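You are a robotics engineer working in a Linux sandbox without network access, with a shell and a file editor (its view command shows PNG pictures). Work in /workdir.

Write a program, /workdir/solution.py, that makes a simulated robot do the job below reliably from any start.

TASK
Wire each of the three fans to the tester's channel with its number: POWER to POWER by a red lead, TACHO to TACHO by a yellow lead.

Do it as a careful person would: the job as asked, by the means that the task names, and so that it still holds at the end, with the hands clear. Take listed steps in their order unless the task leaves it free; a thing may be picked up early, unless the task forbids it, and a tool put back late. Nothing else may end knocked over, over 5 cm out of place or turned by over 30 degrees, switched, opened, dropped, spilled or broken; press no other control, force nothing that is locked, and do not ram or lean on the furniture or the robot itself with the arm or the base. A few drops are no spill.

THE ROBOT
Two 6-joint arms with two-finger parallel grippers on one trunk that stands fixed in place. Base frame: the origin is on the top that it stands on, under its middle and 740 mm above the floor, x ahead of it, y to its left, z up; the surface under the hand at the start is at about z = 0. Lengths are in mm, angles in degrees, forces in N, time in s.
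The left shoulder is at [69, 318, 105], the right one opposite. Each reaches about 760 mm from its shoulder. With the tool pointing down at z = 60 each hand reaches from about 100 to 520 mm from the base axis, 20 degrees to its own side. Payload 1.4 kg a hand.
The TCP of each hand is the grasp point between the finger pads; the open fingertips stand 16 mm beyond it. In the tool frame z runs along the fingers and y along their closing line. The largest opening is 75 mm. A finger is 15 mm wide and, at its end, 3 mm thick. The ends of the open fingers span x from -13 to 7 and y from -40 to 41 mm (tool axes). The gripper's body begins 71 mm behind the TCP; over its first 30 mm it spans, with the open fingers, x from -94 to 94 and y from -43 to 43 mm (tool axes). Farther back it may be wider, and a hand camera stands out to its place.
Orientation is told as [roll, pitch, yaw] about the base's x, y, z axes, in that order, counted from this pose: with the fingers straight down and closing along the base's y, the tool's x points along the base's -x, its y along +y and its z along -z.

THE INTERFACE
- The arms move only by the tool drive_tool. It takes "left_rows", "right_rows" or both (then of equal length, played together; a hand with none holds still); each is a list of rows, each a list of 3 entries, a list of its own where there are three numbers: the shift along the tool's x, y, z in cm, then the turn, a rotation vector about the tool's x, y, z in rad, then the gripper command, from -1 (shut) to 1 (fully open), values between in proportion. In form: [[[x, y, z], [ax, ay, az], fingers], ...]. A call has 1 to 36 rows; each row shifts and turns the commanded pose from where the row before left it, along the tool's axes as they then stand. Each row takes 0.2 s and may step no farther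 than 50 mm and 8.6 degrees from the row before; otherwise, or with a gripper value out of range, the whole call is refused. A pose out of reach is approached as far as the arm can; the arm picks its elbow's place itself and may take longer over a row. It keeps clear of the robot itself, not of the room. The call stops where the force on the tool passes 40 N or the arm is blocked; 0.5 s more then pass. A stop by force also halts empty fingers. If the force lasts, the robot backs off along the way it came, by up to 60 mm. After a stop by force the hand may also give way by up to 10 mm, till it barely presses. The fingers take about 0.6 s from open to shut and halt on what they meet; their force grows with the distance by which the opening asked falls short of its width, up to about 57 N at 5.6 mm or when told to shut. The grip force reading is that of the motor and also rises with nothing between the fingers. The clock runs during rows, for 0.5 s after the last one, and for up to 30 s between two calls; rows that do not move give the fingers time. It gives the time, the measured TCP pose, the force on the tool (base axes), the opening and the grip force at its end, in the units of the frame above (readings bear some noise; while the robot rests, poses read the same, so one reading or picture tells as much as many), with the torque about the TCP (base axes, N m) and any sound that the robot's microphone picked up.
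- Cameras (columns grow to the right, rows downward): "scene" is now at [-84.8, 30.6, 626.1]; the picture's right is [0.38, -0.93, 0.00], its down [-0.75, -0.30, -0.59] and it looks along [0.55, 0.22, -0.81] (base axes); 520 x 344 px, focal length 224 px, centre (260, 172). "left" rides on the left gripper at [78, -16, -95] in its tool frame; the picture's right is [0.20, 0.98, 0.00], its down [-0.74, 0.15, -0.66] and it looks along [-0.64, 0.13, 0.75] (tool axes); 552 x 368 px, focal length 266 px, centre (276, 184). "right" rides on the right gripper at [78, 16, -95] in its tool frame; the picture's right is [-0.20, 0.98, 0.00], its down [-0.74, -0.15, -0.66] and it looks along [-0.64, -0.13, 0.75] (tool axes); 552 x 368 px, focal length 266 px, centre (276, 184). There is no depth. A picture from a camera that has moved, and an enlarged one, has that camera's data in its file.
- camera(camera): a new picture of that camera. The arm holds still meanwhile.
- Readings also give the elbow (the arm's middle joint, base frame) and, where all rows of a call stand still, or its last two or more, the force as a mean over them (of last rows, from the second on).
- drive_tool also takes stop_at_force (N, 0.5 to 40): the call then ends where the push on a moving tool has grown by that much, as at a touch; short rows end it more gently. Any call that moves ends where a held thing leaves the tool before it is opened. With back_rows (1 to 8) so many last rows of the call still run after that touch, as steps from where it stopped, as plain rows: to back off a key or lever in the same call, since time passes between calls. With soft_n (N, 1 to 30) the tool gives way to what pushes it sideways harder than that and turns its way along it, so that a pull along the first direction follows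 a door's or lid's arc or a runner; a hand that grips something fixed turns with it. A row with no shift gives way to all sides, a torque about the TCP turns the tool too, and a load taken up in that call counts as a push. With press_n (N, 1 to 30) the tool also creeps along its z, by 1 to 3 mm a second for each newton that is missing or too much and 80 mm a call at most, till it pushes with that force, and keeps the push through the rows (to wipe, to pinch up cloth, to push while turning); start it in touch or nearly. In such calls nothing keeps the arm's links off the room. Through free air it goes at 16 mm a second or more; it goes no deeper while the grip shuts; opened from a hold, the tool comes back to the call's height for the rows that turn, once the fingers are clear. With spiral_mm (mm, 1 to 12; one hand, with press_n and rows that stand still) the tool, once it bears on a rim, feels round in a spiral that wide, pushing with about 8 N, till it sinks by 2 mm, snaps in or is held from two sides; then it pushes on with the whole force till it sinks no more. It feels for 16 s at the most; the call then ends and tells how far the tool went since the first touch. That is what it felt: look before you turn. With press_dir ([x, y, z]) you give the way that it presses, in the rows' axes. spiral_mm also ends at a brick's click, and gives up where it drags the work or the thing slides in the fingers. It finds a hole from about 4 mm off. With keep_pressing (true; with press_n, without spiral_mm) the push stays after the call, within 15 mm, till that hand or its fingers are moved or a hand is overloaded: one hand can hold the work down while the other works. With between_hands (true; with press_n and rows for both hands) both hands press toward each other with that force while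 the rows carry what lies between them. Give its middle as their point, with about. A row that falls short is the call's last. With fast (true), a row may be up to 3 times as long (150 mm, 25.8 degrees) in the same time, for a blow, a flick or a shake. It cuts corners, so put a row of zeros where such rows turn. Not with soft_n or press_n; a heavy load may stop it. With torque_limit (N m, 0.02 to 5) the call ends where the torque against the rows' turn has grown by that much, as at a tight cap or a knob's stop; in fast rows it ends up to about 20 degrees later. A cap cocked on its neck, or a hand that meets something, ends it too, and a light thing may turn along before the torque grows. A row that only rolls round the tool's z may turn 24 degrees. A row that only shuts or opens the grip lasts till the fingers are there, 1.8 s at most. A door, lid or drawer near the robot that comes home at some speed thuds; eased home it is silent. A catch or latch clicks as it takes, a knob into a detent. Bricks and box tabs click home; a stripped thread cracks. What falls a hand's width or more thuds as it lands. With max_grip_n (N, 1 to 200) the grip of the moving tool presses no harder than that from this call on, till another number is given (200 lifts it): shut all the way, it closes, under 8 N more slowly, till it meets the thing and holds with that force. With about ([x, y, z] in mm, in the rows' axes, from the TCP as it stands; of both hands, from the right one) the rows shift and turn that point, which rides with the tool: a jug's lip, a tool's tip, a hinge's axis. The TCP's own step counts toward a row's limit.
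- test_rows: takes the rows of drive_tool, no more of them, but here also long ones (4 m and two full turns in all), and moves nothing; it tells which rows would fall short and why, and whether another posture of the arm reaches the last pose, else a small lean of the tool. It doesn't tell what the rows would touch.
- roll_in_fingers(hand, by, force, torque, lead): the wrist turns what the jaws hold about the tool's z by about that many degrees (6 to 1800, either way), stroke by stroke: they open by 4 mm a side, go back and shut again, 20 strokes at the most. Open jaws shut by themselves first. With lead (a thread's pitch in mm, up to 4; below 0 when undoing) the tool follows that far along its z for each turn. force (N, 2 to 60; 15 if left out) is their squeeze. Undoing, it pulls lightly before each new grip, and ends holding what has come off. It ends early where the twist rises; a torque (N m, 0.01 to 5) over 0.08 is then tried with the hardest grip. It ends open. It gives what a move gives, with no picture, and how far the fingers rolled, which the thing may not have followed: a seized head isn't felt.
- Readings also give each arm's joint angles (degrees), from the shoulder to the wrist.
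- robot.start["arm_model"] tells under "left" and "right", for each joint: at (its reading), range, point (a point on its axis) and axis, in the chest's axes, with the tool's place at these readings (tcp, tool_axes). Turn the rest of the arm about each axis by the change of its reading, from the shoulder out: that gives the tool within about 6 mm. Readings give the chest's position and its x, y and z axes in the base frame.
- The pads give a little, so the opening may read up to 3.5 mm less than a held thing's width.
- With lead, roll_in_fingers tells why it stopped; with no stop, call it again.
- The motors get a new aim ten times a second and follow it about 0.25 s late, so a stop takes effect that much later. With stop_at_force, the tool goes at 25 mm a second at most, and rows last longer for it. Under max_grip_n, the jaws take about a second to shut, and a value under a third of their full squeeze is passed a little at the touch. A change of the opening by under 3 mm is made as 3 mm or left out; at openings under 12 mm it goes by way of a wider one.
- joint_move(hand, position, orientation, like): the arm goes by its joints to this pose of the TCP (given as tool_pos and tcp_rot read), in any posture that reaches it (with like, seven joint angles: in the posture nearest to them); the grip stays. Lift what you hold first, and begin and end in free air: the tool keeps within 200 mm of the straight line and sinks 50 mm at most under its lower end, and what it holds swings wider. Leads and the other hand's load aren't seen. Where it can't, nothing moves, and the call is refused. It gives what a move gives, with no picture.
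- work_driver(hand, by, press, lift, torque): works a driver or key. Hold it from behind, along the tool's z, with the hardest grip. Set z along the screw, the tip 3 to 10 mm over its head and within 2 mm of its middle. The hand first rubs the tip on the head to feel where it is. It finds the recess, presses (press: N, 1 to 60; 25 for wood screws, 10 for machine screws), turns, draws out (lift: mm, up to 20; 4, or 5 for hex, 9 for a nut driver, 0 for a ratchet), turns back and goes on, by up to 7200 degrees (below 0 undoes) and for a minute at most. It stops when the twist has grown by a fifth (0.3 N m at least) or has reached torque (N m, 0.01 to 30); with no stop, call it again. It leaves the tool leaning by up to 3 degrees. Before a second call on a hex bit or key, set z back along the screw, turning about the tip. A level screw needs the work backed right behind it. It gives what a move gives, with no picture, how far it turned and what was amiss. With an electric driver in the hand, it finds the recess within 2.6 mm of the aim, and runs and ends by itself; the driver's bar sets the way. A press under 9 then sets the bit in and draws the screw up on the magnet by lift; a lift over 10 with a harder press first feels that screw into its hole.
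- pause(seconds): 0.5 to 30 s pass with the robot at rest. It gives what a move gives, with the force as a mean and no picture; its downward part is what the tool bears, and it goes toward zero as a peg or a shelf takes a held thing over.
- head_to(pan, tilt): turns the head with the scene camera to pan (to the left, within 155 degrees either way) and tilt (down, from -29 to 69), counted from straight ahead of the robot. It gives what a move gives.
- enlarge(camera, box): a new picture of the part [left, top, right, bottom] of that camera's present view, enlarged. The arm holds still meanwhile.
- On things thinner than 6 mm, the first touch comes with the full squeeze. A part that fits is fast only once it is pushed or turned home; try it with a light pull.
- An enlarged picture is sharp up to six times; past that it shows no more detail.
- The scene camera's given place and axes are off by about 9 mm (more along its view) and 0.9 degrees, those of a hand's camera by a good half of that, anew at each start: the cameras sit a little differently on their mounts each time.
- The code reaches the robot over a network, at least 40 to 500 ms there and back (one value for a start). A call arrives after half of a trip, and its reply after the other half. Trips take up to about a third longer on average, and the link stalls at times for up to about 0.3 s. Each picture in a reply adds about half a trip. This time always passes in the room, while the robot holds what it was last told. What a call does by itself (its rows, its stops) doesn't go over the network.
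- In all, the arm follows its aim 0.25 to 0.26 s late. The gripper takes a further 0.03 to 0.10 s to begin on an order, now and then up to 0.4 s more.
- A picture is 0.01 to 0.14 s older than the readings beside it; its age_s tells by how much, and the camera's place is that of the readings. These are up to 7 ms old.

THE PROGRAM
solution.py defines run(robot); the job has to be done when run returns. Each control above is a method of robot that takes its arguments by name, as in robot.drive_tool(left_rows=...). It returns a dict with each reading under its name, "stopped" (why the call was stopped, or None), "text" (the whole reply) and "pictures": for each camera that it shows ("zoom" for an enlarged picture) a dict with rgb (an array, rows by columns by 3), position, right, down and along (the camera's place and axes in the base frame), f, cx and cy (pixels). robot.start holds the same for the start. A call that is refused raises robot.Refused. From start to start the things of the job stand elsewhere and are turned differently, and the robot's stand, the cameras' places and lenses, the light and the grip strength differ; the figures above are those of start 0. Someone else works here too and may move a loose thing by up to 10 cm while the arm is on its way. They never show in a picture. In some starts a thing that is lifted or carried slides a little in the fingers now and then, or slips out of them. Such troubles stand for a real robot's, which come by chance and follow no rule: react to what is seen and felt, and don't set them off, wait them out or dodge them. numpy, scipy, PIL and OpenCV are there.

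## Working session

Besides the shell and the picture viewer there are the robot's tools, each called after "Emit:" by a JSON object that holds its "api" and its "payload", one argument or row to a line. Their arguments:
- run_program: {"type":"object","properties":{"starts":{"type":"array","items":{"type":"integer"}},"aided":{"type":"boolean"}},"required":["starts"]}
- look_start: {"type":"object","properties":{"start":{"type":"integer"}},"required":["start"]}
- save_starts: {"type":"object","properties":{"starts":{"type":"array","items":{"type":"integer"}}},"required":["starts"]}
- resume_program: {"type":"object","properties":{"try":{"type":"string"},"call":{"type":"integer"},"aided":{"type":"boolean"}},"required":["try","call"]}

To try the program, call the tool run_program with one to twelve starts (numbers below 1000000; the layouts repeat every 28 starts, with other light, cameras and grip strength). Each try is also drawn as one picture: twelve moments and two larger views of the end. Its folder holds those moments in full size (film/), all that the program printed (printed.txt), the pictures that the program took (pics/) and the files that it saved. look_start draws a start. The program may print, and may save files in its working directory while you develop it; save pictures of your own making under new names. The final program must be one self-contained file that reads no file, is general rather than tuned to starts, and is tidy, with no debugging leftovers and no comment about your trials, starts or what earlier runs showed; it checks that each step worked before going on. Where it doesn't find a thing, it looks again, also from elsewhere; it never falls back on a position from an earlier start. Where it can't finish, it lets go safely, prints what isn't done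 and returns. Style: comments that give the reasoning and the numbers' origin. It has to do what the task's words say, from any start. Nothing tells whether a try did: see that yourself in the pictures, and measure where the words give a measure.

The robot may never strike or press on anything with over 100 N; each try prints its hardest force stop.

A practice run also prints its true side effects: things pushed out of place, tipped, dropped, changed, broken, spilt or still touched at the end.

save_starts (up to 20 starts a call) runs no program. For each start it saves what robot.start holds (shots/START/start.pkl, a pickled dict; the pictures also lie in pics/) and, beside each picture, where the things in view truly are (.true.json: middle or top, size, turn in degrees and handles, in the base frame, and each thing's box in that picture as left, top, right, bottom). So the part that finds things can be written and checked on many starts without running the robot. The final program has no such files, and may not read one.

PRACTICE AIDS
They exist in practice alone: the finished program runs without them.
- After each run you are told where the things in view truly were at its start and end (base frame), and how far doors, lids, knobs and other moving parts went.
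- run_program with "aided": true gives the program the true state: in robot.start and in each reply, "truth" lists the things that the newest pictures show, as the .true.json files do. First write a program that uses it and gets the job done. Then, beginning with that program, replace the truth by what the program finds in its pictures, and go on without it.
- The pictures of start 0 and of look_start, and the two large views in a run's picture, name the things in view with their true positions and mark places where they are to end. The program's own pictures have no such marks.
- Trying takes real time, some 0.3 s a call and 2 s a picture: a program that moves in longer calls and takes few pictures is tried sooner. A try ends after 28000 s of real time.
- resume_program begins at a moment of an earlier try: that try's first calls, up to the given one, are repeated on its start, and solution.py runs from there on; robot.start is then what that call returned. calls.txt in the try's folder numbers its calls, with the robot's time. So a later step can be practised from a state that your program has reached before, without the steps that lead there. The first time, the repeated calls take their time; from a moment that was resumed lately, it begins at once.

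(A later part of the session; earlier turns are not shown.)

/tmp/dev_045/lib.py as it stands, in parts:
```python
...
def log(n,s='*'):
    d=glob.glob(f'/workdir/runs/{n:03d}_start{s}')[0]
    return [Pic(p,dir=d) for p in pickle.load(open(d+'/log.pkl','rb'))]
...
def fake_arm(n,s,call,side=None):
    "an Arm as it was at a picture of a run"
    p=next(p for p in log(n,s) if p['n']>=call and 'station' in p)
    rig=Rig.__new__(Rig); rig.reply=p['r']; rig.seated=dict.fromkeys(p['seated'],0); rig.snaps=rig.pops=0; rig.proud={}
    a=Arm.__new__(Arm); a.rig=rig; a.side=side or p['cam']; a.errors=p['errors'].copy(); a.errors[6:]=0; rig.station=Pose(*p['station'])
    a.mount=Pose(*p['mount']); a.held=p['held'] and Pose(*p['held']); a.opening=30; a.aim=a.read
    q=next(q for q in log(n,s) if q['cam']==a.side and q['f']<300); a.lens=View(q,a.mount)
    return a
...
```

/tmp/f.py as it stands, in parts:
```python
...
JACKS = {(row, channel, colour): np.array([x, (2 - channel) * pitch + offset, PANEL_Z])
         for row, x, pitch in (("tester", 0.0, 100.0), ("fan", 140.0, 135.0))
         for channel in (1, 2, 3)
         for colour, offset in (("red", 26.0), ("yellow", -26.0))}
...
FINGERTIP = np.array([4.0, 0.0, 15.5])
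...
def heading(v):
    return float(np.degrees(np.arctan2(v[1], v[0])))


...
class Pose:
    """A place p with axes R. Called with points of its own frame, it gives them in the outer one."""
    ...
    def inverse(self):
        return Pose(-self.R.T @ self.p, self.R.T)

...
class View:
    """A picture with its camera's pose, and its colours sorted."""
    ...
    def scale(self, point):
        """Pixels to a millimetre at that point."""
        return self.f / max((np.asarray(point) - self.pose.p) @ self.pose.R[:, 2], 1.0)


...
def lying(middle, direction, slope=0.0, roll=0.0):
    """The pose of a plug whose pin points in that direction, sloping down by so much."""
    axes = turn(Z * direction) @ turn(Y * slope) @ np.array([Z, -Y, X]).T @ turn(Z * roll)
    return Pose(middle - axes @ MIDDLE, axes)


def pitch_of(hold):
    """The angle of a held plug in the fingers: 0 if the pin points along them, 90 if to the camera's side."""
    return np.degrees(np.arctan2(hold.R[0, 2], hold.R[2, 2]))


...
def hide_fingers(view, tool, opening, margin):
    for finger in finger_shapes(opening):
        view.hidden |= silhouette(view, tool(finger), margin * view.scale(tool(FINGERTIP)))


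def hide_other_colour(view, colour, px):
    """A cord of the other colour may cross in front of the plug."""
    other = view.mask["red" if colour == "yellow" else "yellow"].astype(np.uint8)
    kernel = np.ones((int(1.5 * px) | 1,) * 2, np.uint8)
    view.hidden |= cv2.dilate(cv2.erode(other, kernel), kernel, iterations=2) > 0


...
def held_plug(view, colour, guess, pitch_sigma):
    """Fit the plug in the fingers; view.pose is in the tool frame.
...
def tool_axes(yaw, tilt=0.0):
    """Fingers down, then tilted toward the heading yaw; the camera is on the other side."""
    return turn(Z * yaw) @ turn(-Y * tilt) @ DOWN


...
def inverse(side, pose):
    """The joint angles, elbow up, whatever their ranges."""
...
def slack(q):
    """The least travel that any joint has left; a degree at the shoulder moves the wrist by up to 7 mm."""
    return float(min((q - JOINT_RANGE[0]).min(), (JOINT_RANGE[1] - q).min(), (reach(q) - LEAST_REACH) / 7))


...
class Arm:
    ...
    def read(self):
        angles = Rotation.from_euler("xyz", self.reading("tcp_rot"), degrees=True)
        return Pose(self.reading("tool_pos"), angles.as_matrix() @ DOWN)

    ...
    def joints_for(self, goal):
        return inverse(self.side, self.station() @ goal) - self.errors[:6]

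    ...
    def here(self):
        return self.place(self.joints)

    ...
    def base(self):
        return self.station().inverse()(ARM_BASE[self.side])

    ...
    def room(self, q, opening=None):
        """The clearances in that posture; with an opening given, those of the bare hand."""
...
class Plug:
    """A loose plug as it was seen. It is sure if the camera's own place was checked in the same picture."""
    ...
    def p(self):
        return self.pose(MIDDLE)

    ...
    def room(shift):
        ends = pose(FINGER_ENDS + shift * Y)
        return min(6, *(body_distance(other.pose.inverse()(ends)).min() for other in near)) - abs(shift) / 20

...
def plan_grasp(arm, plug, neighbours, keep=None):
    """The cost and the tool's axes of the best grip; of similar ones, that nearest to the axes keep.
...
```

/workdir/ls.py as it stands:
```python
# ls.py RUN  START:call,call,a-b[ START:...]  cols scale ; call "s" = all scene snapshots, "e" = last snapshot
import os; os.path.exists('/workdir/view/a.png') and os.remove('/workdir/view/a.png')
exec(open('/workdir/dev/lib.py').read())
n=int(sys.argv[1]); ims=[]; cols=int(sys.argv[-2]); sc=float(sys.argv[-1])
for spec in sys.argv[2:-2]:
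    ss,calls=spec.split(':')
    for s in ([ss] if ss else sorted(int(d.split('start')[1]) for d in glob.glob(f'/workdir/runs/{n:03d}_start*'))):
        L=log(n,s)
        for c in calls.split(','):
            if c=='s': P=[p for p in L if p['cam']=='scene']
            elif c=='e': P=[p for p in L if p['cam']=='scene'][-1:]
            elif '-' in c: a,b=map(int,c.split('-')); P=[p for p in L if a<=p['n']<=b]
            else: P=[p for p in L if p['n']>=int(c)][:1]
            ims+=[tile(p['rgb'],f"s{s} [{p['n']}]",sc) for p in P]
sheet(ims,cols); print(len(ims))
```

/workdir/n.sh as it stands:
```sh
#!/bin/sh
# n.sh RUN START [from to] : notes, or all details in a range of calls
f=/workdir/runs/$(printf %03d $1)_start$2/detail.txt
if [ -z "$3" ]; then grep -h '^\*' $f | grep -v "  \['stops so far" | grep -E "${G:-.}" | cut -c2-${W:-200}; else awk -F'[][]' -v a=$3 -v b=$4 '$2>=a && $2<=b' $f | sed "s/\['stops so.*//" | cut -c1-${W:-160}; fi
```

```bash
cd /workdir; for f in runs/039_* runs/04[346]_*; do grep -h '^\*' $f/detail.txt 2>/dev/null | grep -E "\] insert.*False" | cut -c2-110 | sed "s|^|${f#runs/} |"; done; cat runs/039*/detail.txt runs/04[346]*/detail.txt | grep -E "^\*.*\] insert.*True" | python3 -c "
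import sys,re,numpy as np
D={'red':[],'yellow':[]}
for l in sys.stdin:
    c='red' if 'red' in l else 'yellow'; z=float(re.findall(r'\[([^\]]*)\]',l)[-1].split()[2]); D[c].append(z+(10 if c=='red' else 14))
for c in D: print(c,np.histogram(D[c],np.arange(-2,5.1,.5)))
"
```

```text
039_start28 [167] insert ('fan', 1, 'yellow') yaw 10 tip [ 0.6 -0.8  0.1] 0.3 0 -> [  1.1   0.4 -10.9] False
039_start28 [390] insert ('fan', 2, 'yellow') yaw 0 tip [ 1.   0.3 -0.3] 0.3 0 -> [  1.    0.2 -10.3] False
039_start28 [615] insert ('fan', 3, 'yellow') yaw 20 tip [-0.3  0.2 -1.5] 0.5 0 -> [ 0.3 -0.3 -9.9] False
039_start30 [628] insert ('fan', 3, 'yellow') yaw 0 tip [-0.1 -0.3 -1.8] 0.2 0 -> [  0.6   0.  -11.1] False
039_start31 [263] insert ('fan', 3, 'yellow') yaw 0 tip [ 0.8 -0.3 -3.2] 0.9 0 -> [  1.3  -0.1 -11.4] False
039_start35 [590] insert ('fan', 3, 'yellow') yaw 0 tip [ 0.2 -0.1 -0.5] 0.2 0 -> [  1.7  -0.5 -10.7] False
039_start41 [677] insert ('fan', 3, 'yellow') yaw -50 tip [-0.4 -0.8 -1.3] 0.4 0 -> [  1.   -1.  -10.5] False
039_start41 [702] insert ('fan', 3, 'yellow') yaw 0 tip [ 0.1  0.2 -2.7] 0.2 0 -> [  0.4  -0.  -10. ] False
039_start47 [350] insert ('fan', 2, 'yellow') yaw 0 tip [ 0.   0.3 -2.1] 0.3 0 -> [  0.7  -0.1 -10.4] False
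039_start47 [572] insert ('fan', 3, 'yellow') yaw -30 tip [ 0.8 -0.6 -0.4] 0.4 0 -> [  1.3  -0.6 -11. ] False
043_start38 [619] insert ('fan', 3, 'yellow') yaw 20 tip [ 0.7  0.5 -3.1] 0.5 0 -> [  1.    0.5 -11. ] False
043_start48 [543] insert ('fan', 3, 'red') yaw 60 tip [ 0.1  0.2 -1.8] 0.3 0 -> [ 0.4  0.2 -7.2] False
043_start51 [159] insert ('fan', 1, 'yellow') yaw 20 tip [ 0.8  0.2 -2.4] 0.5 0 -> [  1.8   0.6 -11.6] False
043_start51 [367] insert ('fan', 2, 'yellow') yaw 0 tip [ 1.   0.1 -3.5] 0.1 0 -> [  2.3  -0.1 -10.3] False
043_start52 [162] insert ('fan', 1, 'yellow') yaw 0 tip [-0.2 -0.7 -0.9] 0.1 0 -> [  2.2   0.1 -10.5] False
043_start52 [368] insert ('fan', 2, 'yellow') yaw 0 tip [ 0.4  0.  -2.8] 0.2 0 -> [  0.5   0.  -10.2] False
043_start55 [359] insert ('fan', 2, 'yellow') yaw 0 tip [ 0.5  0.2 -2.6] 0.2 0 -> [  1.6  -0.3 -10.1] False
043_start55 [630] insert ('fan', 3, 'yellow') yaw 20 tip [-0.1 -0.5 -0.1] 0.4 0 -> [ 0.9 -0.3 -9.7] False
043_start57 [433] insert ('tester', 2, 'red') yaw 0 tip [ 0.7 -0.  -1. ] 0.1 0 -> [ 0.8  0.  -4.7] False
043_start57 [473] insert ('tester', 2, 'red') yaw 0 tip [ 0.7 -0.1 -1. ] 0.2 0 -> [ 0.8 -0.1 -4.6] False
043_start57 [524] insert ('tester', 2, 'red') yaw 0 tip [ 0.6 -0.2 -0.7] 0.3 0 -> [ 0.7 -0.2 -4.3] False
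043_start57 [572] insert ('tester', 2, 'red') yaw 0 tip [-0.1 -0.1 -1.7] 0.2 0 -> [ 0.2 -0.2 -4.9] False
043_start57 [769] insert ('fan', 2, 'yellow') yaw 0 tip [ 0.6 -0.7 -0.5] 0.2 0 -> [  1.4  -0.  -11.1] False
043_start57 [827] insert ('tester', 2, 'yellow') yaw 0 tip [ 0.7  0.2 -2.7] 0.3 0 -> [  0.8   0.2 -11.1] False
043_start57 [848] insert ('tester', 2, 'yellow') yaw 0 tip [ 0.7  0.2 -2. ] 0.3 0 -> [  0.6   0.1 -11.2] False
043_start57 [879] insert ('tester', 2, 'yellow') yaw 0 tip [ 0.6 -0.  -0.2] 0.4 0 -> [  0.3   0.  -11.4] False
043_start57 [1072] insert ('fan', 3, 'yellow') yaw 20 tip [ 0.3 -2.2 -0.8] 0.3 0 -> [-1.7 -0.5 -0.6] False
043_start64 [660] insert ('fan', 3, 'yellow') yaw 10 tip [ 0.1  0.2 -1.4] 0.3 0 -> [ -0.1  -0.  -10. ] False
043_start72 [166] insert ('fan', 1, 'yellow') yaw 20 tip [-0.5  0.6 -1.2] 0.3 0 -> [  1.2   0.3 -10.8] False
043_start72 [380] insert ('fan', 2, 'yellow') yaw 0 tip [-0.3  0.5  0.3] 0.2 0 -> [  2.4  -0.3 -11.3] False
043_start72 [447] insert ('tester', 2, 'yellow') yaw 0 tip [ 0.4 -0.  -3. ] 0.1 0 -> [  2.6  -0.2 -12.1] False
043_start72 [604] insert ('fan', 3, 'yellow') yaw 0 tip [ 1.1 -1.   0.3] 0.4 0 -> [-3.6  2.1  1.3] False
043_start72 [634] insert ('fan', 3, 'yellow') yaw 0 tip [ 1.4 -1.6  0.9] 0.2 0 -> [-0.3 -0.4  2.3] False
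043_start72 [678] insert ('fan', 3, 'yellow') yaw 0 tip [ 1.6 -1.  -0. ] 0.2 0 -> [-1.9  1.6  1.4] False
043_start72 [709] insert ('fan', 3, 'yellow') yaw 20 tip [ 0.2 -0.5 -2. ] 0.3 0 -> [  0.8   0.1 -10.1] False
044_start56 [389] insert ('fan', 2, 'yellow') yaw 30 tip [-0.5 -0.5 -1.4] 0.2 0 -> [  1.7   0.7 -11.2] False
044_start56 [619] insert ('fan', 3, 'yellow') yaw 20 tip [ 1.   0.3 -1.6] 0.5 0 -> [  0.4   0.1 -10.2] False
044_start61 [381] insert ('fan', 2, 'yellow') yaw 30 tip [ 1.1 -0.1  0.3] 0.3 0 -> [  1.    0.5 -11.1] False
044_start62 [584] insert ('fan', 3, 'yellow') yaw 30 tip [ 0.1  0.3 -1.3] 0.5 0 -> [  0.5   0.2 -10.5] False
044_start63 [195] insert ('fan', 1, 'yellow') yaw -30 tip [ 1.4  1.6 -0.6] 0.3 0 -> [  0.6  -0.2 -12.3] False
044_start63 [594] insert ('fan', 3, 'yellow') yaw 30 tip [-0.7 -0.4 -1.2] 0.3 0 -> [  0.7   0.3 -10.6] False
044_start66 [383] insert ('fan', 2, 'yellow') yaw 30 tip [ 0.4 -0.1 -2.1] 0.4 0 -> [  0.8   0.6 -10.7] False
044_start67 [588] insert ('fan', 3, 'yellow') yaw 30 tip [1.6 0.4 2.9] 0.4 0 -> [4.8 1.1 2.6] False
044_start67 [618] insert ('fan', 3, 'yellow') yaw 30 tip [-0.1 -0.7  5.3] 0.1 0 -> [3.7 0.7 3.4] False
044_start67 [660] insert ('fan', 3, 'yellow') yaw 30 tip [0.1 3.2 4.1] 0.7 0 -> [2.1 4.8 3.9] False
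044_start67 [696] insert ('fan', 3, 'yellow') yaw 30 tip [-0.4  3.7  4. ] 2.2 0 -> [3.9 4.1 2.7] False
044_start67 [765] insert ('fan', 3, 'yellow') yaw 30 tip [0.5 0.3 4.6] 0.2 0 -> [5.3 2.3 3.2] False
044_start67 [788] insert ('fan', 3, 'yellow') yaw 30 tip [-0.9 -1.1  4.8] 0.1 0 -> [6.7 1.  2.7] False
044_start67 [830] insert ('fan', 3, 'yellow') yaw 30 tip [ 2.8 -1.4  4.9] 1.3 0 -> [ 8.8 -0.2  3.5] False
044_start67 [866] insert ('fan', 3, 'yellow') yaw 30 tip [-0.   1.6  3.8] 0.5 0 -> [3.1 4.8 3. ] False
044_start67 [978] insert ('fan', 3, 'yellow') yaw 30 tip [1.9 1.3 2.6] 0.1 0 -> [4.4 1.5 3.1] False
044_start67 [1008] insert ('fan', 3, 'yellow') yaw 30 tip [8.  2.7 2.1] 1.7 0 -> [10.4  3.   2.6] False
044_start67 [1050] insert ('fan', 3, 'yellow') yaw 30 tip [ 3.1 -0.3  3.1] 0.7 0 -> [ 5.5 -0.6  3.9] False
044_start67 [1086] insert ('fan', 3, 'yellow') yaw 30 tip [-3.7  6.6  2.5] 1.6 0 -> [-0.7  7.3  2.2] False
044_start67 [1324] insert ('tester', 3, 'yellow') yaw 0 tip [ 1.5 -0.3  0.3] 0.2 0 -> [-1.4  1.7  1.1] False
044_start68 [174] insert ('fan', 1, 'yellow') yaw -30 tip [ 0.6 -0.4 -0.5] 0.0 0 -> [  0.8  -0.4 -10.7] False
044_start68 [385] insert ('fan', 2, 'yellow') yaw 30 tip [ 0.2 -0.3 -1.7] 0.2 0 -> [  0.8   0.4 -10.9] False
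044_start68 [617] insert ('fan', 3, 'yellow') yaw 30 tip [-0.2 -0.3 -2.1] 0.1 0 -> [ 0.7  0.3 -8.9] False
044_start69 [596] insert ('fan', 3, 'yellow') yaw 20 tip [-1.6 -2.3 -0.3] 0.5 0 -> [-4.3  0.   0.9] False
044_start69 [620] insert ('fan', 3, 'yellow') yaw 20 tip [ 0.5  0.4 -2.5] 0.1 0 -> [  1.2   0.6 -10.5] False
044_start85 [598] insert ('fan', 3, 'yellow') yaw 30 tip [-0.4 -0.8  4.8] 0.3 0 -> [3.5 0.4 6. ] False
044_start85 [628] insert ('fan', 3, 'yellow') yaw 30 tip [-0.2 -1.1  4.5] 0.5 0 -> [ 5.2 -0.8  5.6] False
044_start85 [670] insert ('fan', 3, 'yellow') yaw 30 tip [ 2.9 -1.   4.1] 0.7 0 -> [8.8 1.6 2.9] False
044_start85 [706] insert ('fan', 3, 'yellow') yaw 30 tip [1.  3.  4.5] 0.9 0 -> [6.7 5.7 3. ] False
044_start85 [775] insert ('fan', 3, 'yellow') yaw 30 tip [-0.6 -1.2  4.3] 0.1 0 -> [-1.1 -0.7  5.7] False
044_start85 [801] insert ('fan', 3, 'yellow') yaw 30 tip [ 0.5 -0.6  4.2] 0.5 0 -> [4.  0.4 5. ] False
044_start85 [843] insert ('fan', 3, 'yellow') yaw 30 tip [ 1.8 -3.   4.2] 0.7 0 -> [ 6.  -4.2  5.8] False
044_start85 [879] insert ('fan', 3, 'yellow') yaw 30 tip [2.3 3.1 4. ] 0.9 0 -> [6.9 5.8 3.1] False
046_start71 [165] insert ('fan', 1, 'yellow') yaw -30 tip [ 0.5  0.1 -1.7] 0.2 0 -> [  0.3  -0.2 -10.1] False
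046_start71 [645] insert ('fan', 3, 'yellow') yaw 10 tip [-0.3  0.  -1.8] 0.3 0 -> [  0.2   0.1 -10. ] False
046_start73 [168] insert ('fan', 1, 'yellow') yaw -30 tip [ 0.3 -0.3 -3.1] 0.3 0 -> [  0.4  -0.3 -10.2] False
046_start73 [376] insert ('fan', 2, 'yellow') yaw 30 tip [ 0.6  0.3 -2.9] 0.1 0 -> [  0.8   0.2 -10.1] False
046_start73 [660] insert ('fan', 3, 'yellow') yaw 0 tip [ 0.2 -0.2 -1.8] 0.2 0 -> [  1.6  -0.1 -13.2] False
046_start75 [366] insert ('fan', 2, 'yellow') yaw 30 tip [ 0.4  0.  -1.3] 0.1 0 -> [  0.9   0.4 -10.5] False
046_start77 [365] insert ('fan', 1, 'red') yaw -30 tip [ 0.7  0.2 -0.4] 0.3 0 -> [-1.9  0.8 -4. ] False
046_start77 [390] insert ('fan', 1, 'red') yaw -10 tip [ 0.1  1.1 -0.3] 0.3 0 -> [ 0.2 -1.4 -4.8] False
046_start77 [428] insert ('fan', 1, 'red') yaw -30 tip [ 0.3 -0.3  0.5] 0.2 0 -> [-1.6  0.5 -5.5] False
046_start77 [460] insert ('fan', 1, 'red') yaw -30 tip [-0.  -0.2 -0.7] 0.2 0 -> [-1.2  0.6 -4.2] False
046_start86 [647] insert ('fan', 3, 'yellow') yaw 30 tip [-0.3 -0.3 -0.1] 0.4 0 -> [ -0.6  -0.4 -10.7] False
046_start87 [311] insert ('fan', 1, 'red') yaw -30 tip [-0.5  0.2 -0.7] 0.4 0 -> [-0.9  0.4 -7.1] False
046_start87 [352] insert ('fan', 1, 'red') yaw -30 tip [-0.6  0.8 -0.8] 0.4 0 -> [-0.8  0.8 -5.7] False
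red (array([  1,  11,  19,  81, 151,  17,   4,   0,   0,   0,   0,   0,   0,
         0]), array([-2. , -1.5, -1. , -0.5,  0. ,  0.5,  1. ,  1.5,  2. ,  2.5,  3. ,
        3.5,  4. ,  4.5,  5. ]))
yellow (array([ 1, 11, 21, 98, 93, 10,  1,  0,  0,  0,  0,  0,  0,  0]), array([-2. , -1.5, -1. , -0.5,  0. ,  0.5,  1. ,  1.5,  2. ,  2.5,  3. ,
        3.5,  4. ,  4.5,  5. ]))
```

```bash
cd /workdir; W=170 ./n.sh 46 77 | sed -n '/cord \[109/,/\[524\]/p'; python3 ls.py 46 77:345,350,352,363,365,370,388,424,458,520 46 43:1 3 0.8 2>/dev/null || python3 ls.py 46 77:345,350,352,363,365,370,388,424,458,520 3 0.9
```

```text
[279] cord [109. 251.   2.] yaw -2 tilt/lean [-0.  0.] 2.7
[279] draw out to [ 15. 378.   7.] 120 0
[288] survey 1 [r(74,259,8)@40q100]
[290] grasp r(74,260,8)@40q99 yaw 28 tilt/lean [29.  1.]
[299] draw out to [ 15. 378.   7.] 120 60
[304] lay r(20,305,7)@120q0 pitch -61 cost 6
[307] lay r(50,305,7)@120q0 pitch -61 cost 15
[309] lay r(-10,275,7)@120q0 pitch -61 cost 23
[317] survey 1 [r(-16,291,7)@152q98, r(-52,314,7)@116q96]
[319] grasp r(-55,315,9)@116q100 yaw -64 tilt/lean [-20.   0.]
[328] draw out to [-37. 338.   7.] 135 65
[349] push y 140.0 p0 88 tilt -10 [ 2.  4. -0.] [ 41. -18. -10.] -> [-3. -0. 22.] 33
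[365] insert ('fan', 1, 'red') yaw -30 tip [ 0.7  0.2 -0.4] 0.3 0 -> [-1.9  0.8 -4. ] False
[365] rocking
[367] drive l t700.2 [125. 171.  63.] yaw -25 tilt 38 F[0.2, -0.3, 1.1] w13.0 {'stop_at_force': 0.5} stopped in row 2 (left hand): the force on the tool changed by as mu
[390] insert ('fan', 1, 'red') yaw -10 tip [ 0.1  1.1 -0.3] 0.3 0 -> [ 0.2 -1.4 -4.8] False
[390] rocking
[392] drive l t736.6 [123. 162.  64.] yaw -10 tilt 40 F[0.0, -0.5, 2.4] w13.0 {'stop_at_force': 0.5} stopped in row 2 (left hand): the force on the tool changed by as mu
[396] draw out to [ 75. 402.   7.] 105 101
[428] insert ('fan', 1, 'red') yaw -30 tip [ 0.3 -0.3  0.5] 0.2 0 -> [-1.6  0.5 -5.5] False
[428] rocking
[430] drive l t809.2 [126. 168.  65.] yaw -28 tilt 36 F[-0.3, 0.4, 2.4] w13.0 {'stop_at_force': 0.5} stopped in row 2 (left hand): the force on the tool changed by as mu
[459] drive l t852.1 [125. 168.  67.] yaw -30 tilt 37 F[-0.4, -1.1, 2.1] w13.0 {'stop_at_force': 0.5} stopped in row 2 (left hand): the force on the tool changed by as m
[460] insert ('fan', 1, 'red') yaw -30 tip [-0.  -0.2 -0.7] 0.2 0 -> [-1.2  0.6 -4.2] False
[460] rocking
[462] drive l t859.8 [125. 168.  66.] yaw -27 tilt 38 F[1.1, 0.3, 2.8] w13.0 {'stop_at_force': 0.5} stopped in row 2 (left hand): the force on the tool changed by as muc
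[466] TROUBLE the plug doesn't go into POWER of fan 1
[466] EXC 
[470] lay r(20,305,7)@120q0 pitch 31 cost 6
[479] survey 1 [r(90,313,6)@111q100, r(19,275,7)@40q98]
[481] grasp r(87,313,6)@108q98 yaw -72 tilt/lean [-9. -1.]
[490] draw out to [ 15. 378.   7.] 120 120
[510] push y 140.0 p0 79 tilt -10 [ 3.  4. -0.] [ 37. -15.  -9.] -> [-4.  0. 31.] 13
[524] insert ('fan', 1, 'red') yaw -30 tip [ 0.3  0.  -1.2] 0.1 0 -> [  0.4   0.1 -10.2] True
10
```

View /workdir/view/a.png

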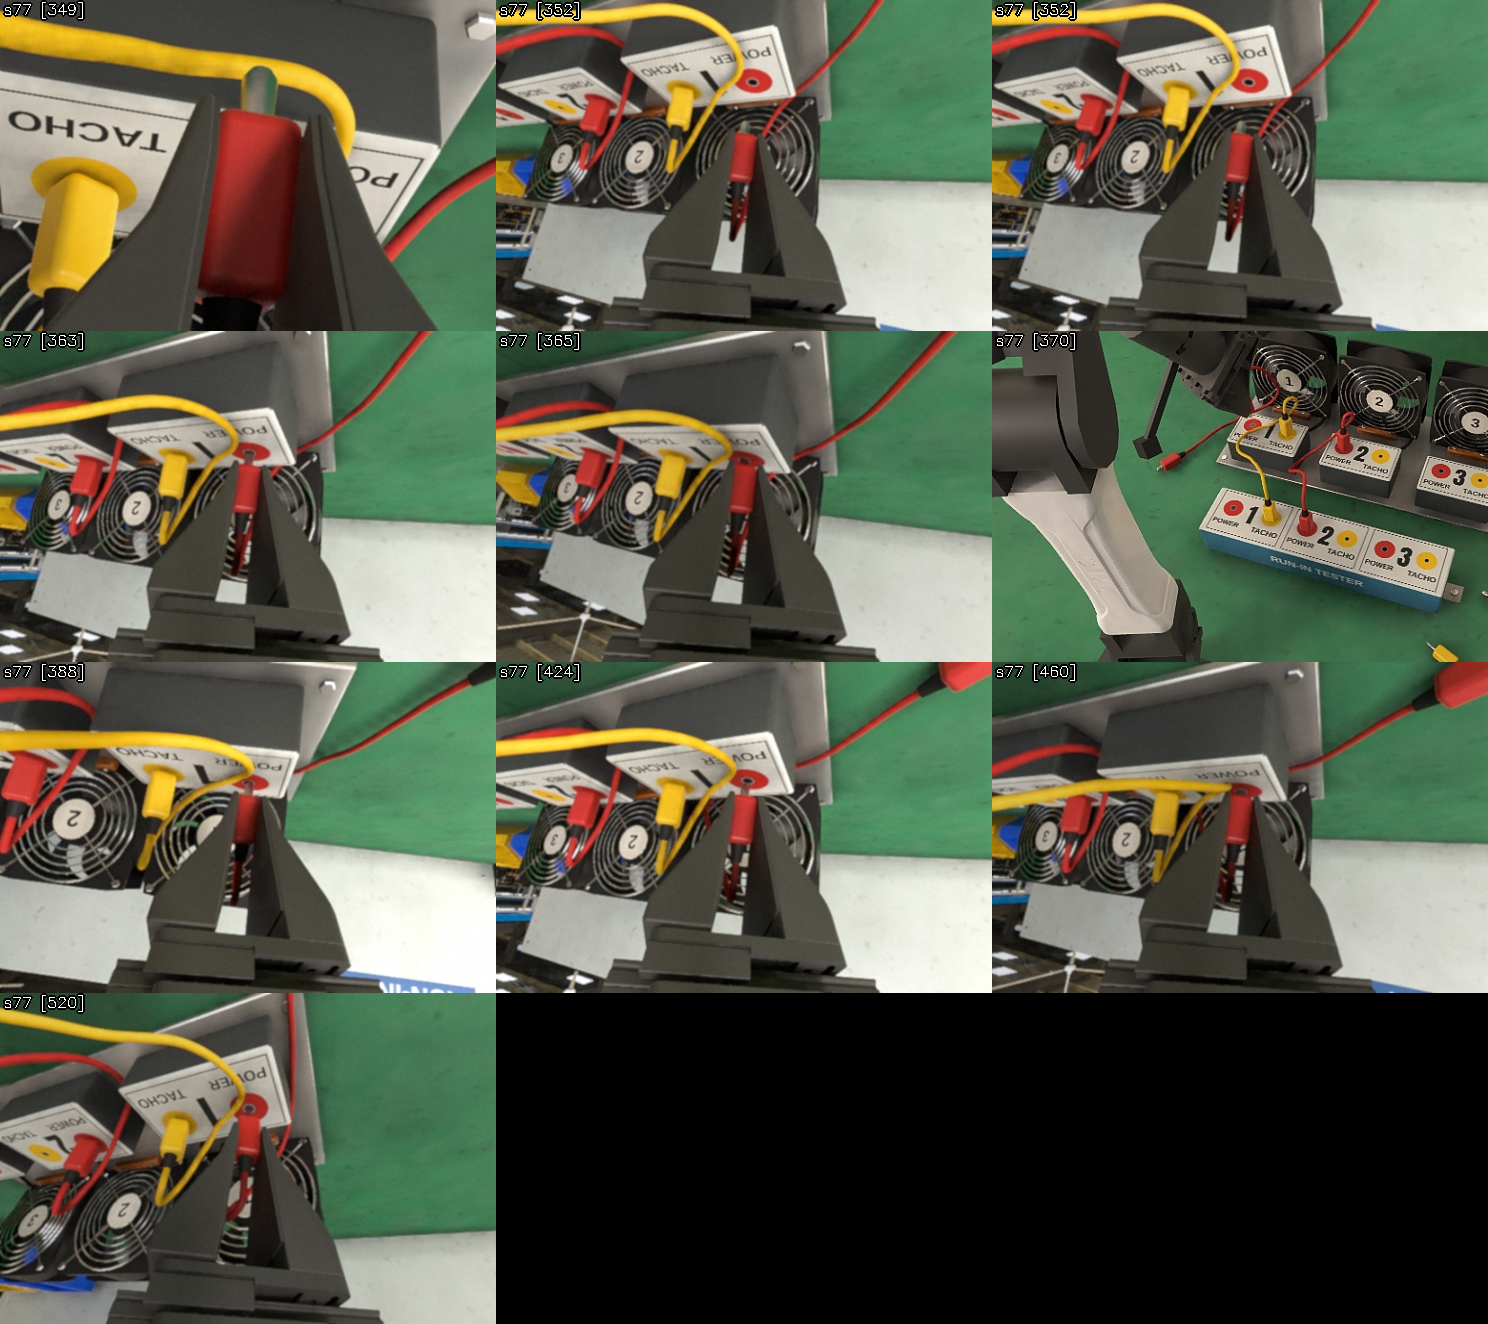

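```bash
cd /workdir; cat > /tmp/rk.py <<'EOF'
exec(open('/workdir/dev/lib.py').read())
import ast
detail=lambda *a:None
for f in sorted(glob.glob('/workdir/runs/0[34]*_start*/detail.txt')):
    run=int(f.split('/')[3][:3]); s=int(f.split('start')[1].split('/')[0])
    if run<39: continue
    lines=open(f).read().split('\n'); L=None
    for i,l in enumerate(lines):
        if not l.endswith('rocking'): continue
        jack=ast.literal_eval(re.search(r'\(.*\)',lines[i-1])[0]); n=int(re.search(r'\d+',l)[0])
        L=L or log(run,s); p=next(p for p in L if p['n']>n)
        nxt=[x for x in lines[i+1:i+5]]; snapped=any('w26' in x or 'w25' in x for x in lines[i+1:i+6])
        if not snapped: continue
        mount=Pose(*p['mount']); here=Pose(*p['pose'])@mount.inverse(); held=Pose(*p['held']); colour=jack[2]
        view=View(p,mount); hide_fingers(view, Pose(0 * Z, np.eye(3)), 13, 0.9); hide_other_colour(view, colour, view.scale(FINGERTIP))
        hold,q=held_plug(view,colour,held,4)
        print(run,s,p['n'],jack,'old',((here@held).p-JACKS[jack]).round(1),'new',((here@hold).p-JACKS[jack]).round(1),round(q,2),round(pitch_of(hold)-pitch_of(held)))
EOF
python3 /tmp/rk.py
```

```text
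39 28 170 ('fan', 1, 'yellow') old [ 3.6  0.8 -1. ] new [-10.5  -2.1   2.6] 0.39 19
39 28 393 ('fan', 2, 'yellow') old [ 3.3  0.2 -1.2] new [-10.4  -0.    2.8] 0.47 18
39 28 618 ('fan', 3, 'yellow') old [ 3.   1.2 -0.2] new [-11.9  -3.2   4.2] 0.28 16
39 30 631 ('fan', 3, 'yellow') old [3.  0.1 0.6] new [-0.8 -0.1 -2.5] 0.59 4
39 31 266 ('fan', 3, 'yellow') old [ 3.1 -0.2 -1.5] new [-9.8  0.7  1.4] 0.42 18
39 35 593 ('fan', 3, 'yellow') old [ 5.3 -0.3 -0.4] new [-7.6  0.4  1. ] 0.28 4
39 41 705 ('fan', 3, 'yellow') old [2.9 0.  0.1] new [-12.3   0.2   3.5] 0.39 16
39 47 353 ('fan', 2, 'yellow') old [ 3.3 -0.1 -0.7] new [-10.7   0.8   2.2] 0.31 20
39 47 575 ('fan', 3, 'yellow') old [ 5.3 -1.2 -0.9] new [-7.   6.7  1.7] 0.25 11
43 38 622 ('fan', 3, 'yellow') old [ 3.4  1.3 -0.8] new [-8.8 -3.1  1.1] 0.33 17
43 51 162 ('fan', 1, 'yellow') old [ 5.6  2.1 -1.7] new [-13.8  -4.3   5.8] 0.33 18
43 51 369 ('fan', 2, 'yellow') old [ 2.3 -0.1 -1.9] new [-10.    0.4   1.7] 0.5 14
43 52 165 ('fan', 1, 'yellow') old [ 7.5  0.2 -1.3] new [ 4.3 -0.   0.2] 0.85 5
43 52 371 ('fan', 2, 'yellow') old [ 3.4 -0.1 -0.5] new [-13.9  -0.1   5.1] 0.39 16
43 55 362 ('fan', 2, 'yellow') old [ 5.1 -0.1 -0.4] new [-14.3   0.3   6. ] 0.24 19
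43 55 633 ('fan', 3, 'yellow') old [4.  1.3 0.2] new [-7.9 -2.3  1.3] 0.33 2
43 57 772 ('fan', 2, 'yellow') old [ 3.8  0.1 -1.1] new [-9.7  0.2  1.6] 0.35 21
43 57 882 ('tester', 2, 'yellow') old [ 1.2  0.1 -0.1] new [ 2.   0.2 -0.8] 0.87 2
43 57 1075 ('fan', 3, 'yellow') old [ 1.9  1.  -0.5] new [-8.9 -2.8  1. ] 0.26 18
43 64 663 ('fan', 3, 'yellow') old [3.2 0.4 0.4] new [ 1.3  0.4 -4.1] 0.63 4
43 72 169 ('fan', 1, 'yellow') old [ 5.   1.7 -0.6] new [-10.6  -3.3   3.1] 0.25 15
43 72 383 ('fan', 2, 'yellow') old [ 6.4 -0.1 -1.5] new [-11.5   0.6   2.9] 0.33 20
43 72 450 ('tester', 2, 'yellow') old [ 6.  -0.2 -2.6] new [-11.2   0.7   3.1] 0.24 20
43 72 712 ('fan', 3, 'yellow') old [ 3.8  1.2 -0.3] new [-13.   -3.2   4.4] 0.26 19
44 56 392 ('fan', 2, 'yellow') old [ 2.   1.2 -1.2] new [-10.   -5.4   3.5] 0.48 14
44 56 622 ('fan', 3, 'yellow') old [ 2.6  0.9 -0.3] new [-13.   -4.3   4.9] 0.43 17
44 61 384 ('fan', 2, 'yellow') old [ 2.   0.9 -1. ] new [-9.5 -4.7  2.5] 0.41 16
44 62 587 ('fan', 3, 'yellow') old [ 2.7  1.4 -0.5] new [-11.1  -5.1   3.7] 0.37 14
44 63 198 ('fan', 1, 'yellow') old [ 2.3 -1.2 -0.2] new [-11.8   6.6   4.8] 0.35 16
44 63 597 ('fan', 3, 'yellow') old [ 2.9  1.3 -1. ] new [-12.2  -5.5   4.6] 0.37 16
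44 66 386 ('fan', 2, 'yellow') old [ 3.1  1.7 -0.6] new [-7.7 -4.1  1.2] 0.29 11
44 68 177 ('fan', 1, 'yellow') old [ 2.9 -1.6 -0.3] new [-4.3  2.1 -2. ] 0.29 4
44 68 388 ('fan', 2, 'yellow') old [ 1.3  1.  -0.1] new [-5.4 -3.4 -1.5] 0.37 14
44 68 620 ('fan', 3, 'yellow') old [1.8 1.3 0.3] new [-0.8 -0.7 -4.4] 0.56 5
44 69 623 ('fan', 3, 'yellow') old [ 3.7  1.6 -0.6] new [-4.2 -1.1 -1.5] 0.25 4
46 71 168 ('fan', 1, 'yellow') old [ 3.4 -1.9  0.4] new [-3.3  1.9 -2. ] 0.29 3
46 71 648 ('fan', 3, 'yellow') old [3.9 0.7 0.6] new [ 2.1  0.4 -4.7] 0.5 3
46 73 171 ('fan', 1, 'yellow') old [ 1.  -0.8 -0.1] new [-7.7  4.4  0.7] 0.42 15
46 73 379 ('fan', 2, 'yellow') old [ 2.4  1.2 -0.2] new [-9.7 -4.7  2.8] 0.32 15
46 73 663 ('fan', 3, 'yellow') old [ 1.5 -0.1 -0.4] new [-7.3  0.5 -0.2] 0.31 14
46 75 368 ('fan', 2, 'yellow') old [ 2.8  1.3 -0.5] new [-9.4 -4.2  1.6] 0.47 16
46 86 650 ('fan', 3, 'yellow') old [1.3 1.1 3.2] new [-11.1  -4.9   4.1] 0.37 -3
46 87 314 ('fan', 1, 'red') old [ 1.7 -0.5  3.2] new [-0.6  0.9 -2.5] 0.51 4
46 87 354 ('fan', 1, 'red') old [-0.9  0.3  3.5] new [-14.2   7.3   7.4] 0.28 15
```

```bash
cd /workdir; cat dev/mkres.py; cat > /tmp/tw.py <<'EOF'
import glob,re,numpy as np
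def plugs(l): return [(c,np.array([int(x),int(y)]),int(a)) for c,x,y,a in re.findall(r'([ry])\((-?\d+),(-?\d+),-?\d+\)@(-?\d+)',l)]
d=lambda a:np.array([np.cos(np.radians(a)),np.sin(np.radians(a))])
for f in sorted(glob.glob('/workdir/runs/0[34]*_start*/detail.txt')):
    run=int(f.split('/')[3][:3]); s=int(f.split('start')[1].split('/')[0])
    if run<39: continue
    lines=open(f).read().split('\n'); seen=[]
    for i,l in enumerate(lines):
        if ' survey ' in l: seen+=plugs(l)
        m=re.search(r'\] cord \[ *(-?\d+)\. +(-?\d+)\..*yaw (-?\d+).* ([\d.]+)$',l)
        if not m or float(m[4])<1: continue
        pt=np.array([int(m[1]),int(m[2])]); yaw=int(m[3])
        c,p,a=min(seen,key=lambda q:min(np.linalg.norm(q[1]-d(q[2])*(24+b)-pt) for b in (35,60,85,110)))
        rel=np.degrees(np.arctan2(*(p-pt)[::-1]))-yaw; dist=np.linalg.norm(p-pt)
        j=next((j for j in range(i+1,len(lines)) if re.search(r'drive.* w(29|30)\.',lines[j])),None)
        m2=re.search(r'\[ *(-?\d+)\. +(-?\d+)\. +(-?\d+)\.\] yaw (-?\d+)',lines[j]); put=np.array([int(m2[1]),int(m2[2])]); y2=int(m2[4])
        k=next((k for k in range(j,len(lines)) if ' survey ' in lines[k]),None)
        pred=put+dist*d(y2+rel)
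        got=[(q[1].tolist(),q[2]) for q in plugs(lines[k]) if q[0]==c and np.linalg.norm(q[1]-put)<200]
        print(run,s,lines[j].split()[2],'put',put,y2,'dist',round(dist),'dir',round((y2+rel+180)%360-180),'pred',pred.round(),got)
EOF
python3 /tmp/tw.py
```

```text
# mkres.py RUN START CALL SIDE BODYFILE : a solution.py that goes on from that call with the state as it was
exec(open('/workdir/dev/lib.py').read())
import os
n,s,call=map(int,sys.argv[1:4]); side=sys.argv[4]
p=[p for p in log(n,s) if p['n']<=call and 'station' in p and p['cam']==side][-1]
L=lambda a:np.asarray(a).tolist()
body=open(sys.argv[5]).read()
open('/workdir/dev/e_res.py','w').write(f'''
def run(robot):
    global SPY
    import traceback
    SPY=Spy(robot); np.set_printoptions(suppress=True)
    job=Job(SPY); rig=job.rig; arm=job.arm=job.active=rig.arms[{side!r}]
    P=lambda p,R:Pose(p,np.array(R))
    rig.station=P({L(p['station'][0])},{L(p['station'][1])}); arm.errors=np.r_[{L(p['errors'][:6])},0,0,0]
    arm.mount=arm.lens.pose=P({L(p['mount'][0])},{L(p['mount'][1])}); rig.seated={p['seated']!r}
    arm.held={'P(%s,%s)'%(L(p['held'][0]),L(p['held'][1])) if p['held'] else None}; arm.opening=0 if arm.held else arm.reading('width')
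    arm.sightings=[(arm.joints,arm.here)]
    try:
'''+''.join('        '+l+'\n' for l in body.split('\n'))+'''
    except Exception as e: print(traceback.format_exc())
    finally:
        SPY.save(); print('\\n'.join(l[:170] for l in SPY.lines if l[0]=='*'))
''')
os.system('sh /workdir/dev/mk.sh e_res.py')
39 28 r put [  30 -225] 50 dist 84 dir -145 pred [ -39. -273.] [([-72, -260], -161), ([-23, -284], -139)]Traceback (most recent call last):
  File "/tmp/tw.py", line 19, in <module>
    got=[(q[1].tolist(),q[2]) for q in plugs(lines[k]) if q[0]==c and np.linalg.norm(q[1]-put)<200]
                                             ~~~~~^^^
TypeError: list indices must be integers or slices, not NoneType
```

```bash
cd /workdir; sed -i 's/^        pred=put/        if k is None: continue\n        pred=put/' /tmp/tw.py; python3 /tmp/tw.py
```

```text
39 28 r put [  30 -225] 50 dist 84 dir -145 pred [ -39. -273.] [([-72, -260], -161), ([-23, -284], -139)]
39 30 r put [  29 -224] 48 dist 59 dir -137 pred [ -15. -264.] [([-12, -257], -131), ([-46, -313], -159)]
39 30 r put [  31 -226] 48 dist 113 dir 27 pred [ 132. -175.] [([79, -140], 67), ([46, -162], 37)]
39 31 l put [ 29 224] -56 dist 110 dir -60 pred [ 84. 129.] [([-58, 309], 105), ([-85, 363], 108)]
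39 34 r put [ 30 227] 42 dist 57 dir -130 pred [ -7. 184.] [([-8, 192], -119), ([-14, 311], 135)]
39 34 r put [  30 -226] -43 dist 108 dir 122 pred [ -27. -134.] [([-76, -212], 170)]
39 38 l put [ 27 226] 27 dist 47 dir 1 pred [ 74. 227.] [([9, 298], -60)]
39 38 l put [  24 -225] -55 dist 61 dir -68 pred [  47. -282.] [([-10, -266], 175), ([42, -274], 149)]
39 38 l put [  25 -227] -54 dist 78 dir -94 pred [  20. -305.] [([56, -261], -26), ([23, -270], -167)]
39 38 r put [  32 -225] 44 dist 84 dir 40 pred [  96. -171.] [([12, -237], -163)]
39 38 l put [  30 -227] -53 dist 58 dir 101 pred [  19. -170.] [([-53, -318], -73), ([-30, -216], 140)]
39 38 l put [  30 -230] -53 dist 56 dir -137 pred [ -11. -268.] [([-53, -322], 172), ([39, -273], -68)]
39 39 r put [  32 -226] 47 dist 59 dir -154 pred [ -21. -252.] [([62, -138], 71), ([2, -255], -132)]
39 41 r put [  31 -226] 47 dist 136 dir 43 pred [ 131. -134.] [([83, -137], 78), ([33, -220], -132)]
39 41 l put [  32 -226] -52 dist 68 dir 153 pred [ -28. -195.] [([41, -180], 108)]
39 43 r put [  21 -214] -53 dist 28 dir -45 pred [  41. -233.] [([-15, -272], -96)]
39 47 r put [  23 -217] -54 dist 108 dir 127 pred [ -41. -130.] [([-72, -165], 153)]
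39 74 r put [  28 -220] 48 dist 59 dir -153 pred [ -24. -247.] [([-2, -249], -135), ([97, -220], 5)]
43 29 r put [  30 -224] 46 dist 60 dir -154 pred [ -23. -250.] [([1, -256], -132), ([-7, -191], 126)]
43 38 r put [  31 -225] 45 dist 84 dir 45 pred [  90. -165.] [([97, -243], -34), ([27, -276], -132)]
43 50 r put [  31 -224] 44 dist 61 dir -135 pred [ -12. -267.] [([78, -166], -56), ([3, -187], -136)]
43 51 r put [  30 -227] -43 dist 83 dir 121 pred [ -12. -156.] [([-41, -189], 157)]
43 52 r put [  29 -222] 44 dist 60 dir -148 pred [ -22. -254.] [([13, -256], -150), ([24, -228], 91)]
43 55 r put [  30 -225] 45 dist 59 dir -143 pred [ -17. -260.] [([-19, -212], -36), ([79, -154], -61)]
43 57 r put [  30 -226] 46 dist 61 dir -154 pred [ -24. -253.] [([-5, -196], -132), ([80, -166], -65)]
43 60 l put [  30 -226] -56 dist 60 dir 151 pred [ -22. -197.] [([-13, -204], 99)]
43 64 r put [  29 -226] -54 dist 60 dir 130 pred [ -10. -181.] [([-10, -189], 95)]
44 56 r put [  29 -225] 51 dist 84 dir -143 pred [ -38. -275.] [([-66, -220], 166), ([-14, -291], -121)]
44 58 r put [  29 -226] 48 dist 60 dir -135 pred [ -13. -268.] [([-40, -282], -149), ([-16, -244], -104)]
44 58 r put [  31 -227] 48 dist 96 dir 26 pred [ 117. -184.] [([82, -160], 78), ([62, -172], 106)]
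44 58 l put [  28 -226] -53 dist 58 dir -64 pred [  54. -278.] [([52, -267], -8)]
44 59 r put [ 28 224] 42 dist 59 dir 45 pred [ 70. 265.] [([-103, 187], 163), ([58, 252], 60)]
44 61 r put [  28 -226] -49 dist 59 dir 118 pred [   1. -174.] [([-27, -199], 99)]
44 62 r put [ 30 227] 42 dist 57 dir -130 pred [ -7. 183.] [([-11, 192], -126), ([-9, 310], 133)]
44 62 r put [  29 -225] -43 dist 59 dir 111 pred [   8. -170.] [([-27, -308], -138)]
44 66 r put [  31 -224] 45 dist 83 dir 45 pred [  90. -165.] [([101, -235], -21), ([23, -278], -131)]
44 67 r put [  29 -224] 47 dist 60 dir -153 pred [ -24. -252.] [([33, -169], 95), ([10, -275], -143)]
44 67 l put [  30 -227] -55 dist 59 dir -70 pred [  50. -282.] [([77, -276], -30)]
44 68 r put [  27 -223] 47 dist 60 dir -126 pred [  -8. -271.] [([67, -186], 25), ([-18, -246], -88)]
44 69 r put [  29 -225] 47 dist 84 dir 47 pred [  87. -164.] [([44, -166], 104), ([-17, -261], -146)]
44 70 l put [ 26 227] -58 dist 60 dir -74 pred [ 42. 169.] [([-43, 337], 148), ([-69, 228], -80), ([43, 187], -85), ([-117, 220], -80)]
44 85 r put [  29 -225] 46 dist 60 dir -153 pred [ -24. -252.] [([-17, -255], -99), ([76, -183], 24)]
44 85 l put [  29 -225] -52 dist 89 dir 19 pred [ 113. -195.] [([65, -241], -29)]
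46 113 r put [  30 -223] 46 dist 60 dir -153 pred [ -23. -250.] [([11, -202], -69), ([81, -220], -90)]
46 75 r put [  24 -220] -54 dist 108 dir 128 pred [ -43. -135.] [([-61, -152], 134)]
46 75 r put [  23 -219] -54 dist 59 dir 126 pred [ -12. -171.] [([-22, -194], 111)]
46 76 r put [  30 -227] -46 dist 60 dir -47 pred [  70. -271.] [([79, -260], -16), ([-31, -331], -104)]
46 77 l put [ 30 226] 27 dist 59 dir 9 pred [ 89. 236.] [([74, 259], 40)]
46 77 r put [  29 -225] 44 dist 67 dir -115 pred [   1. -286.] [([-1, -248], 178), ([36, -271], -100)]
46 78 r put [  32 -226] 43 dist 61 dir -153 pred [ -23. -253.] [([109, -245], -11), ([5, -255], -142)]
46 86 r put [  30 -225] 49 dist 58 dir 47 pred [  70. -183.] [([71, -197], 22)]
46 86 r put [  29 -227] 49 dist 111 dir 28 pred [ 127. -175.] [([50, -161], 76), ([81, -139], 69)]
46 87 l put [ 31 229] -57 dist 82 dir -58 pred [ 75. 160.] [([29, 220], -115)]
46 89 r put [  30 -225] -49 dist 109 dir 100 pred [  11. -118.] [([-69, -184], 160)]
46 95 r put [  31 -224] 48 dist 59 dir -148 pred [ -19. -256.] [([-21, -188], 129), ([3, -262], -130)]
46 98 r put [ 28 224] 43 dist 58 dir 46 pred [ 68. 266.] [([-98, 204], -152), ([64, 262], 50)]
46 98 l put [ 26 228] -58 dist 134 dir 138 pred [-73. 318.] [([-35, 330], 116), ([-13, 316], 109)]
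```

```bash
cd /workdir; cat > /tmp/rc.py <<'EOF'
exec(open('/workdir/dev/lib.py').read())
seen=set()
for d in sorted(glob.glob('/workdir/runs/04[346]_start*')):
    run=int(d.split('/')[3][:3]); s=int(d.split('start')[1])
    L=log(run,s); p=[p for p in L if 'station' in p][5]
    key=tuple(np.round(p['station'][0][:2]/25).astype(int))+(round(heading(p['station'][1][:,0])/10),)
    if key in seen: continue
    seen.add(key)
    a=fake_arm(run,s,p['n']); a.rig.seated={}; a.held=None
    b=fake_arm(run,s,p['n']); b.side='left' if a.side=='right' else 'right'; b.errors*=0; b.rig.seated={}; b.held=None
    print(s,a.side,'base',a.base.round()[:2],b.base.round()[:2])
    for side in (1,-1):
        out=[]
        for arm in (a,b):
            for place in ([30,side*225,45],[10,side*265,45]):
                place=np.array(place); q=arm.joints_for(Pose(place,tool_axes(heading(place-arm.base)))); out.append((round(slack(q)),round(arm.room(q).solid)))
        g=[[round(min(plan_grasp(a,Plug('red',lying(np.array([10,side*y,7]),dr),1),[])[0],999)) for dr in (side*130,side*50,-side*90)] for y in (230,270,310,350)]
        print('  ',side,out,g)
EOF
python3 /tmp/rc.py
```

```text
29 left base [-218.  108.] [-219. -492.]
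   1 [(30, 48), (29, 77), (-18, -32), (-18, -15)] [[29, 75, 15], [21, 75, 16], [15, 75, 16], [15, 75, 21]]
   -1 [(13, 56), (7, 77), (22, 36), (26, 63)] [[29, 75, 31], [21, 75, 39], [15, 75, 44], [15, 75, 77]]
48 right base [-202.    4.] [-201.  604.]
   1 [(30, 53), (28, 77), (5, 36), (16, 59)] [[29, 75, 16], [21, 75, 21], [15, 75, 21], [15, 75, 30]]
   -1 [(29, 53), (28, 77), (-18, -23), (-18, -21)] [[29, 75, 16], [21, 75, 21], [15, 75, 22], [15, 75, 31]]
51 right base [-215.    2.] [-213.  602.]
   1 [(25, 53), (24, 77), (3, 36), (15, 59)] [[29, 75, 21], [21, 75, 21], [15, 75, 30], [15, 75, 31]]
   -1 [(25, 53), (23, 77), (-18, -23), (-18, -16)] [[29, 75, 21], [21, 75, 21], [15, 75, 30], [15, 75, 31]]
55 left base [-233.  108.] [-238. -491.]
   1 [(25, 48), (25, 77), (-18, -24), (-18, -15)] [[29, 75, 15], [21, 75, 16], [15, 75, 21], [15, 75, 21]]
   -1 [(7, 55), (1, 77), (20, 36), (25, 63)] [[29, 75, 31], [21, 75, 39], [15, 75, 48], [15, 75, 77]]
60 left base [-164.   55.] [-166. -545.]
   1 [(32, 52), (31, 77), (-18, -28), (-18, -23)] [[29, 75, 15], [21, 75, 16], [15, 75, 21], [15, 75, 21]]
   -1 [(26, 57), (23, 77), (20, 36), (25, 59)] [[29, 75, 21], [21, 75, 25], [15, 75, 31], [15, 75, 39]]
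64 right base [-241.  145.] [180. 573.]
   1 [(31, 45), (31, 61), (20, 37), (23, 31)] [[29, 75, 21], [21, 75, 37], [15, 75, 46], [15, 91, 79]]
   -1 [(-12, 56), (-18, 59), (-18, -18), (-18, -21)] [[29, 75, 39], [21, 75, 51], [15, 75, 77], [23, 75, 140]]
65 right base [-244.  146.] [186. 564.]
   1 [(30, 44), (30, 57), (20, 36), (24, 33)] [[29, 75, 23], [21, 75, 45], [15, 75, 59], [15, 97, 95]]
   -1 [(-19, 43), (-19, 46), (-18, -17), (-18, -20)] [[29, 75, 39], [21, 75, 52], [15, 75, 78], [23, 75, 140]]
72 right base [-228.    6.] [-222.  606.]
   1 [(22, 52), (21, 77), (-6, 36), (14, 59)] [[29, 75, 21], [21, 75, 21], [15, 75, 30], [15, 75, 31]]
   -1 [(21, 52), (20, 77), (-18, -24), (-18, -12)] [[29, 75, 21], [21, 75, 26], [15, 75, 30], [15, 75, 36]]
61 right base [-172.    6.] [-169.  606.]
   1 [(28, 54), (26, 77), (9, 36), (19, 58)] [[29, 75, 16], [21, 75, 21], [15, 75, 21], [15, 75, 31]]
   -1 [(27, 55), (25, 77), (-18, -23), (-18, -26)] [[29, 75, 21], [21, 75, 21], [15, 75, 27], [15, 75, 31]]
67 left base [-196.  106.] [-200. -494.]
   1 [(35, 49), (34, 69), (-18, -32), (-18, -19)] [[29, 75, 15], [21, 75, 15], [15, 75, 16], [15, 75, 16]]
   -1 [(20, 57), (15, 77), (23, 36), (27, 62)] [[29, 75, 29], [21, 75, 31], [15, 75, 44], [15, 75, 61]]
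70 left base [-214.  609.] [-202.    9.]
   1 [(-4, 36), (14, 59), (27, 53), (25, 77)] [[44, 29, 57], [31, 21, 44], [31, 16, 44], [22, 15, 25]]
   -1 [(-19, -24), (-19, -15), (26, 53), (24, 77)] [[999, 999, 999], [999, 999, 999], [999, 999, 999], [999, 999, 999]]
71 right base [-255.  159.] [170. 582.]
   1 [(27, 44), (27, 77), (19, 37), (23, 47)] [[29, 59, 15], [21, 61, 23], [15, 60, 42], [15, 75, 46]]
   -1 [(-18, 40), (-18, 54), (-18, -21), (-18, -23)] [[31, 75, 44], [25, 75, 53], [23, 75, 131], [23, 75, 164]]
75 right base [-251.  153.] [172. 579.]
   1 [(30, 44), (31, 72), (19, 37), (23, 43)] [[29, 61, 15], [21, 67, 29], [15, 73, 37], [15, 82, 44]]
   -1 [(-17, 46), (-17, 58), (-18, -21), (-18, -23)] [[29, 75, 39], [21, 75, 52], [15, 75, 102], [23, 75, 146]]
```

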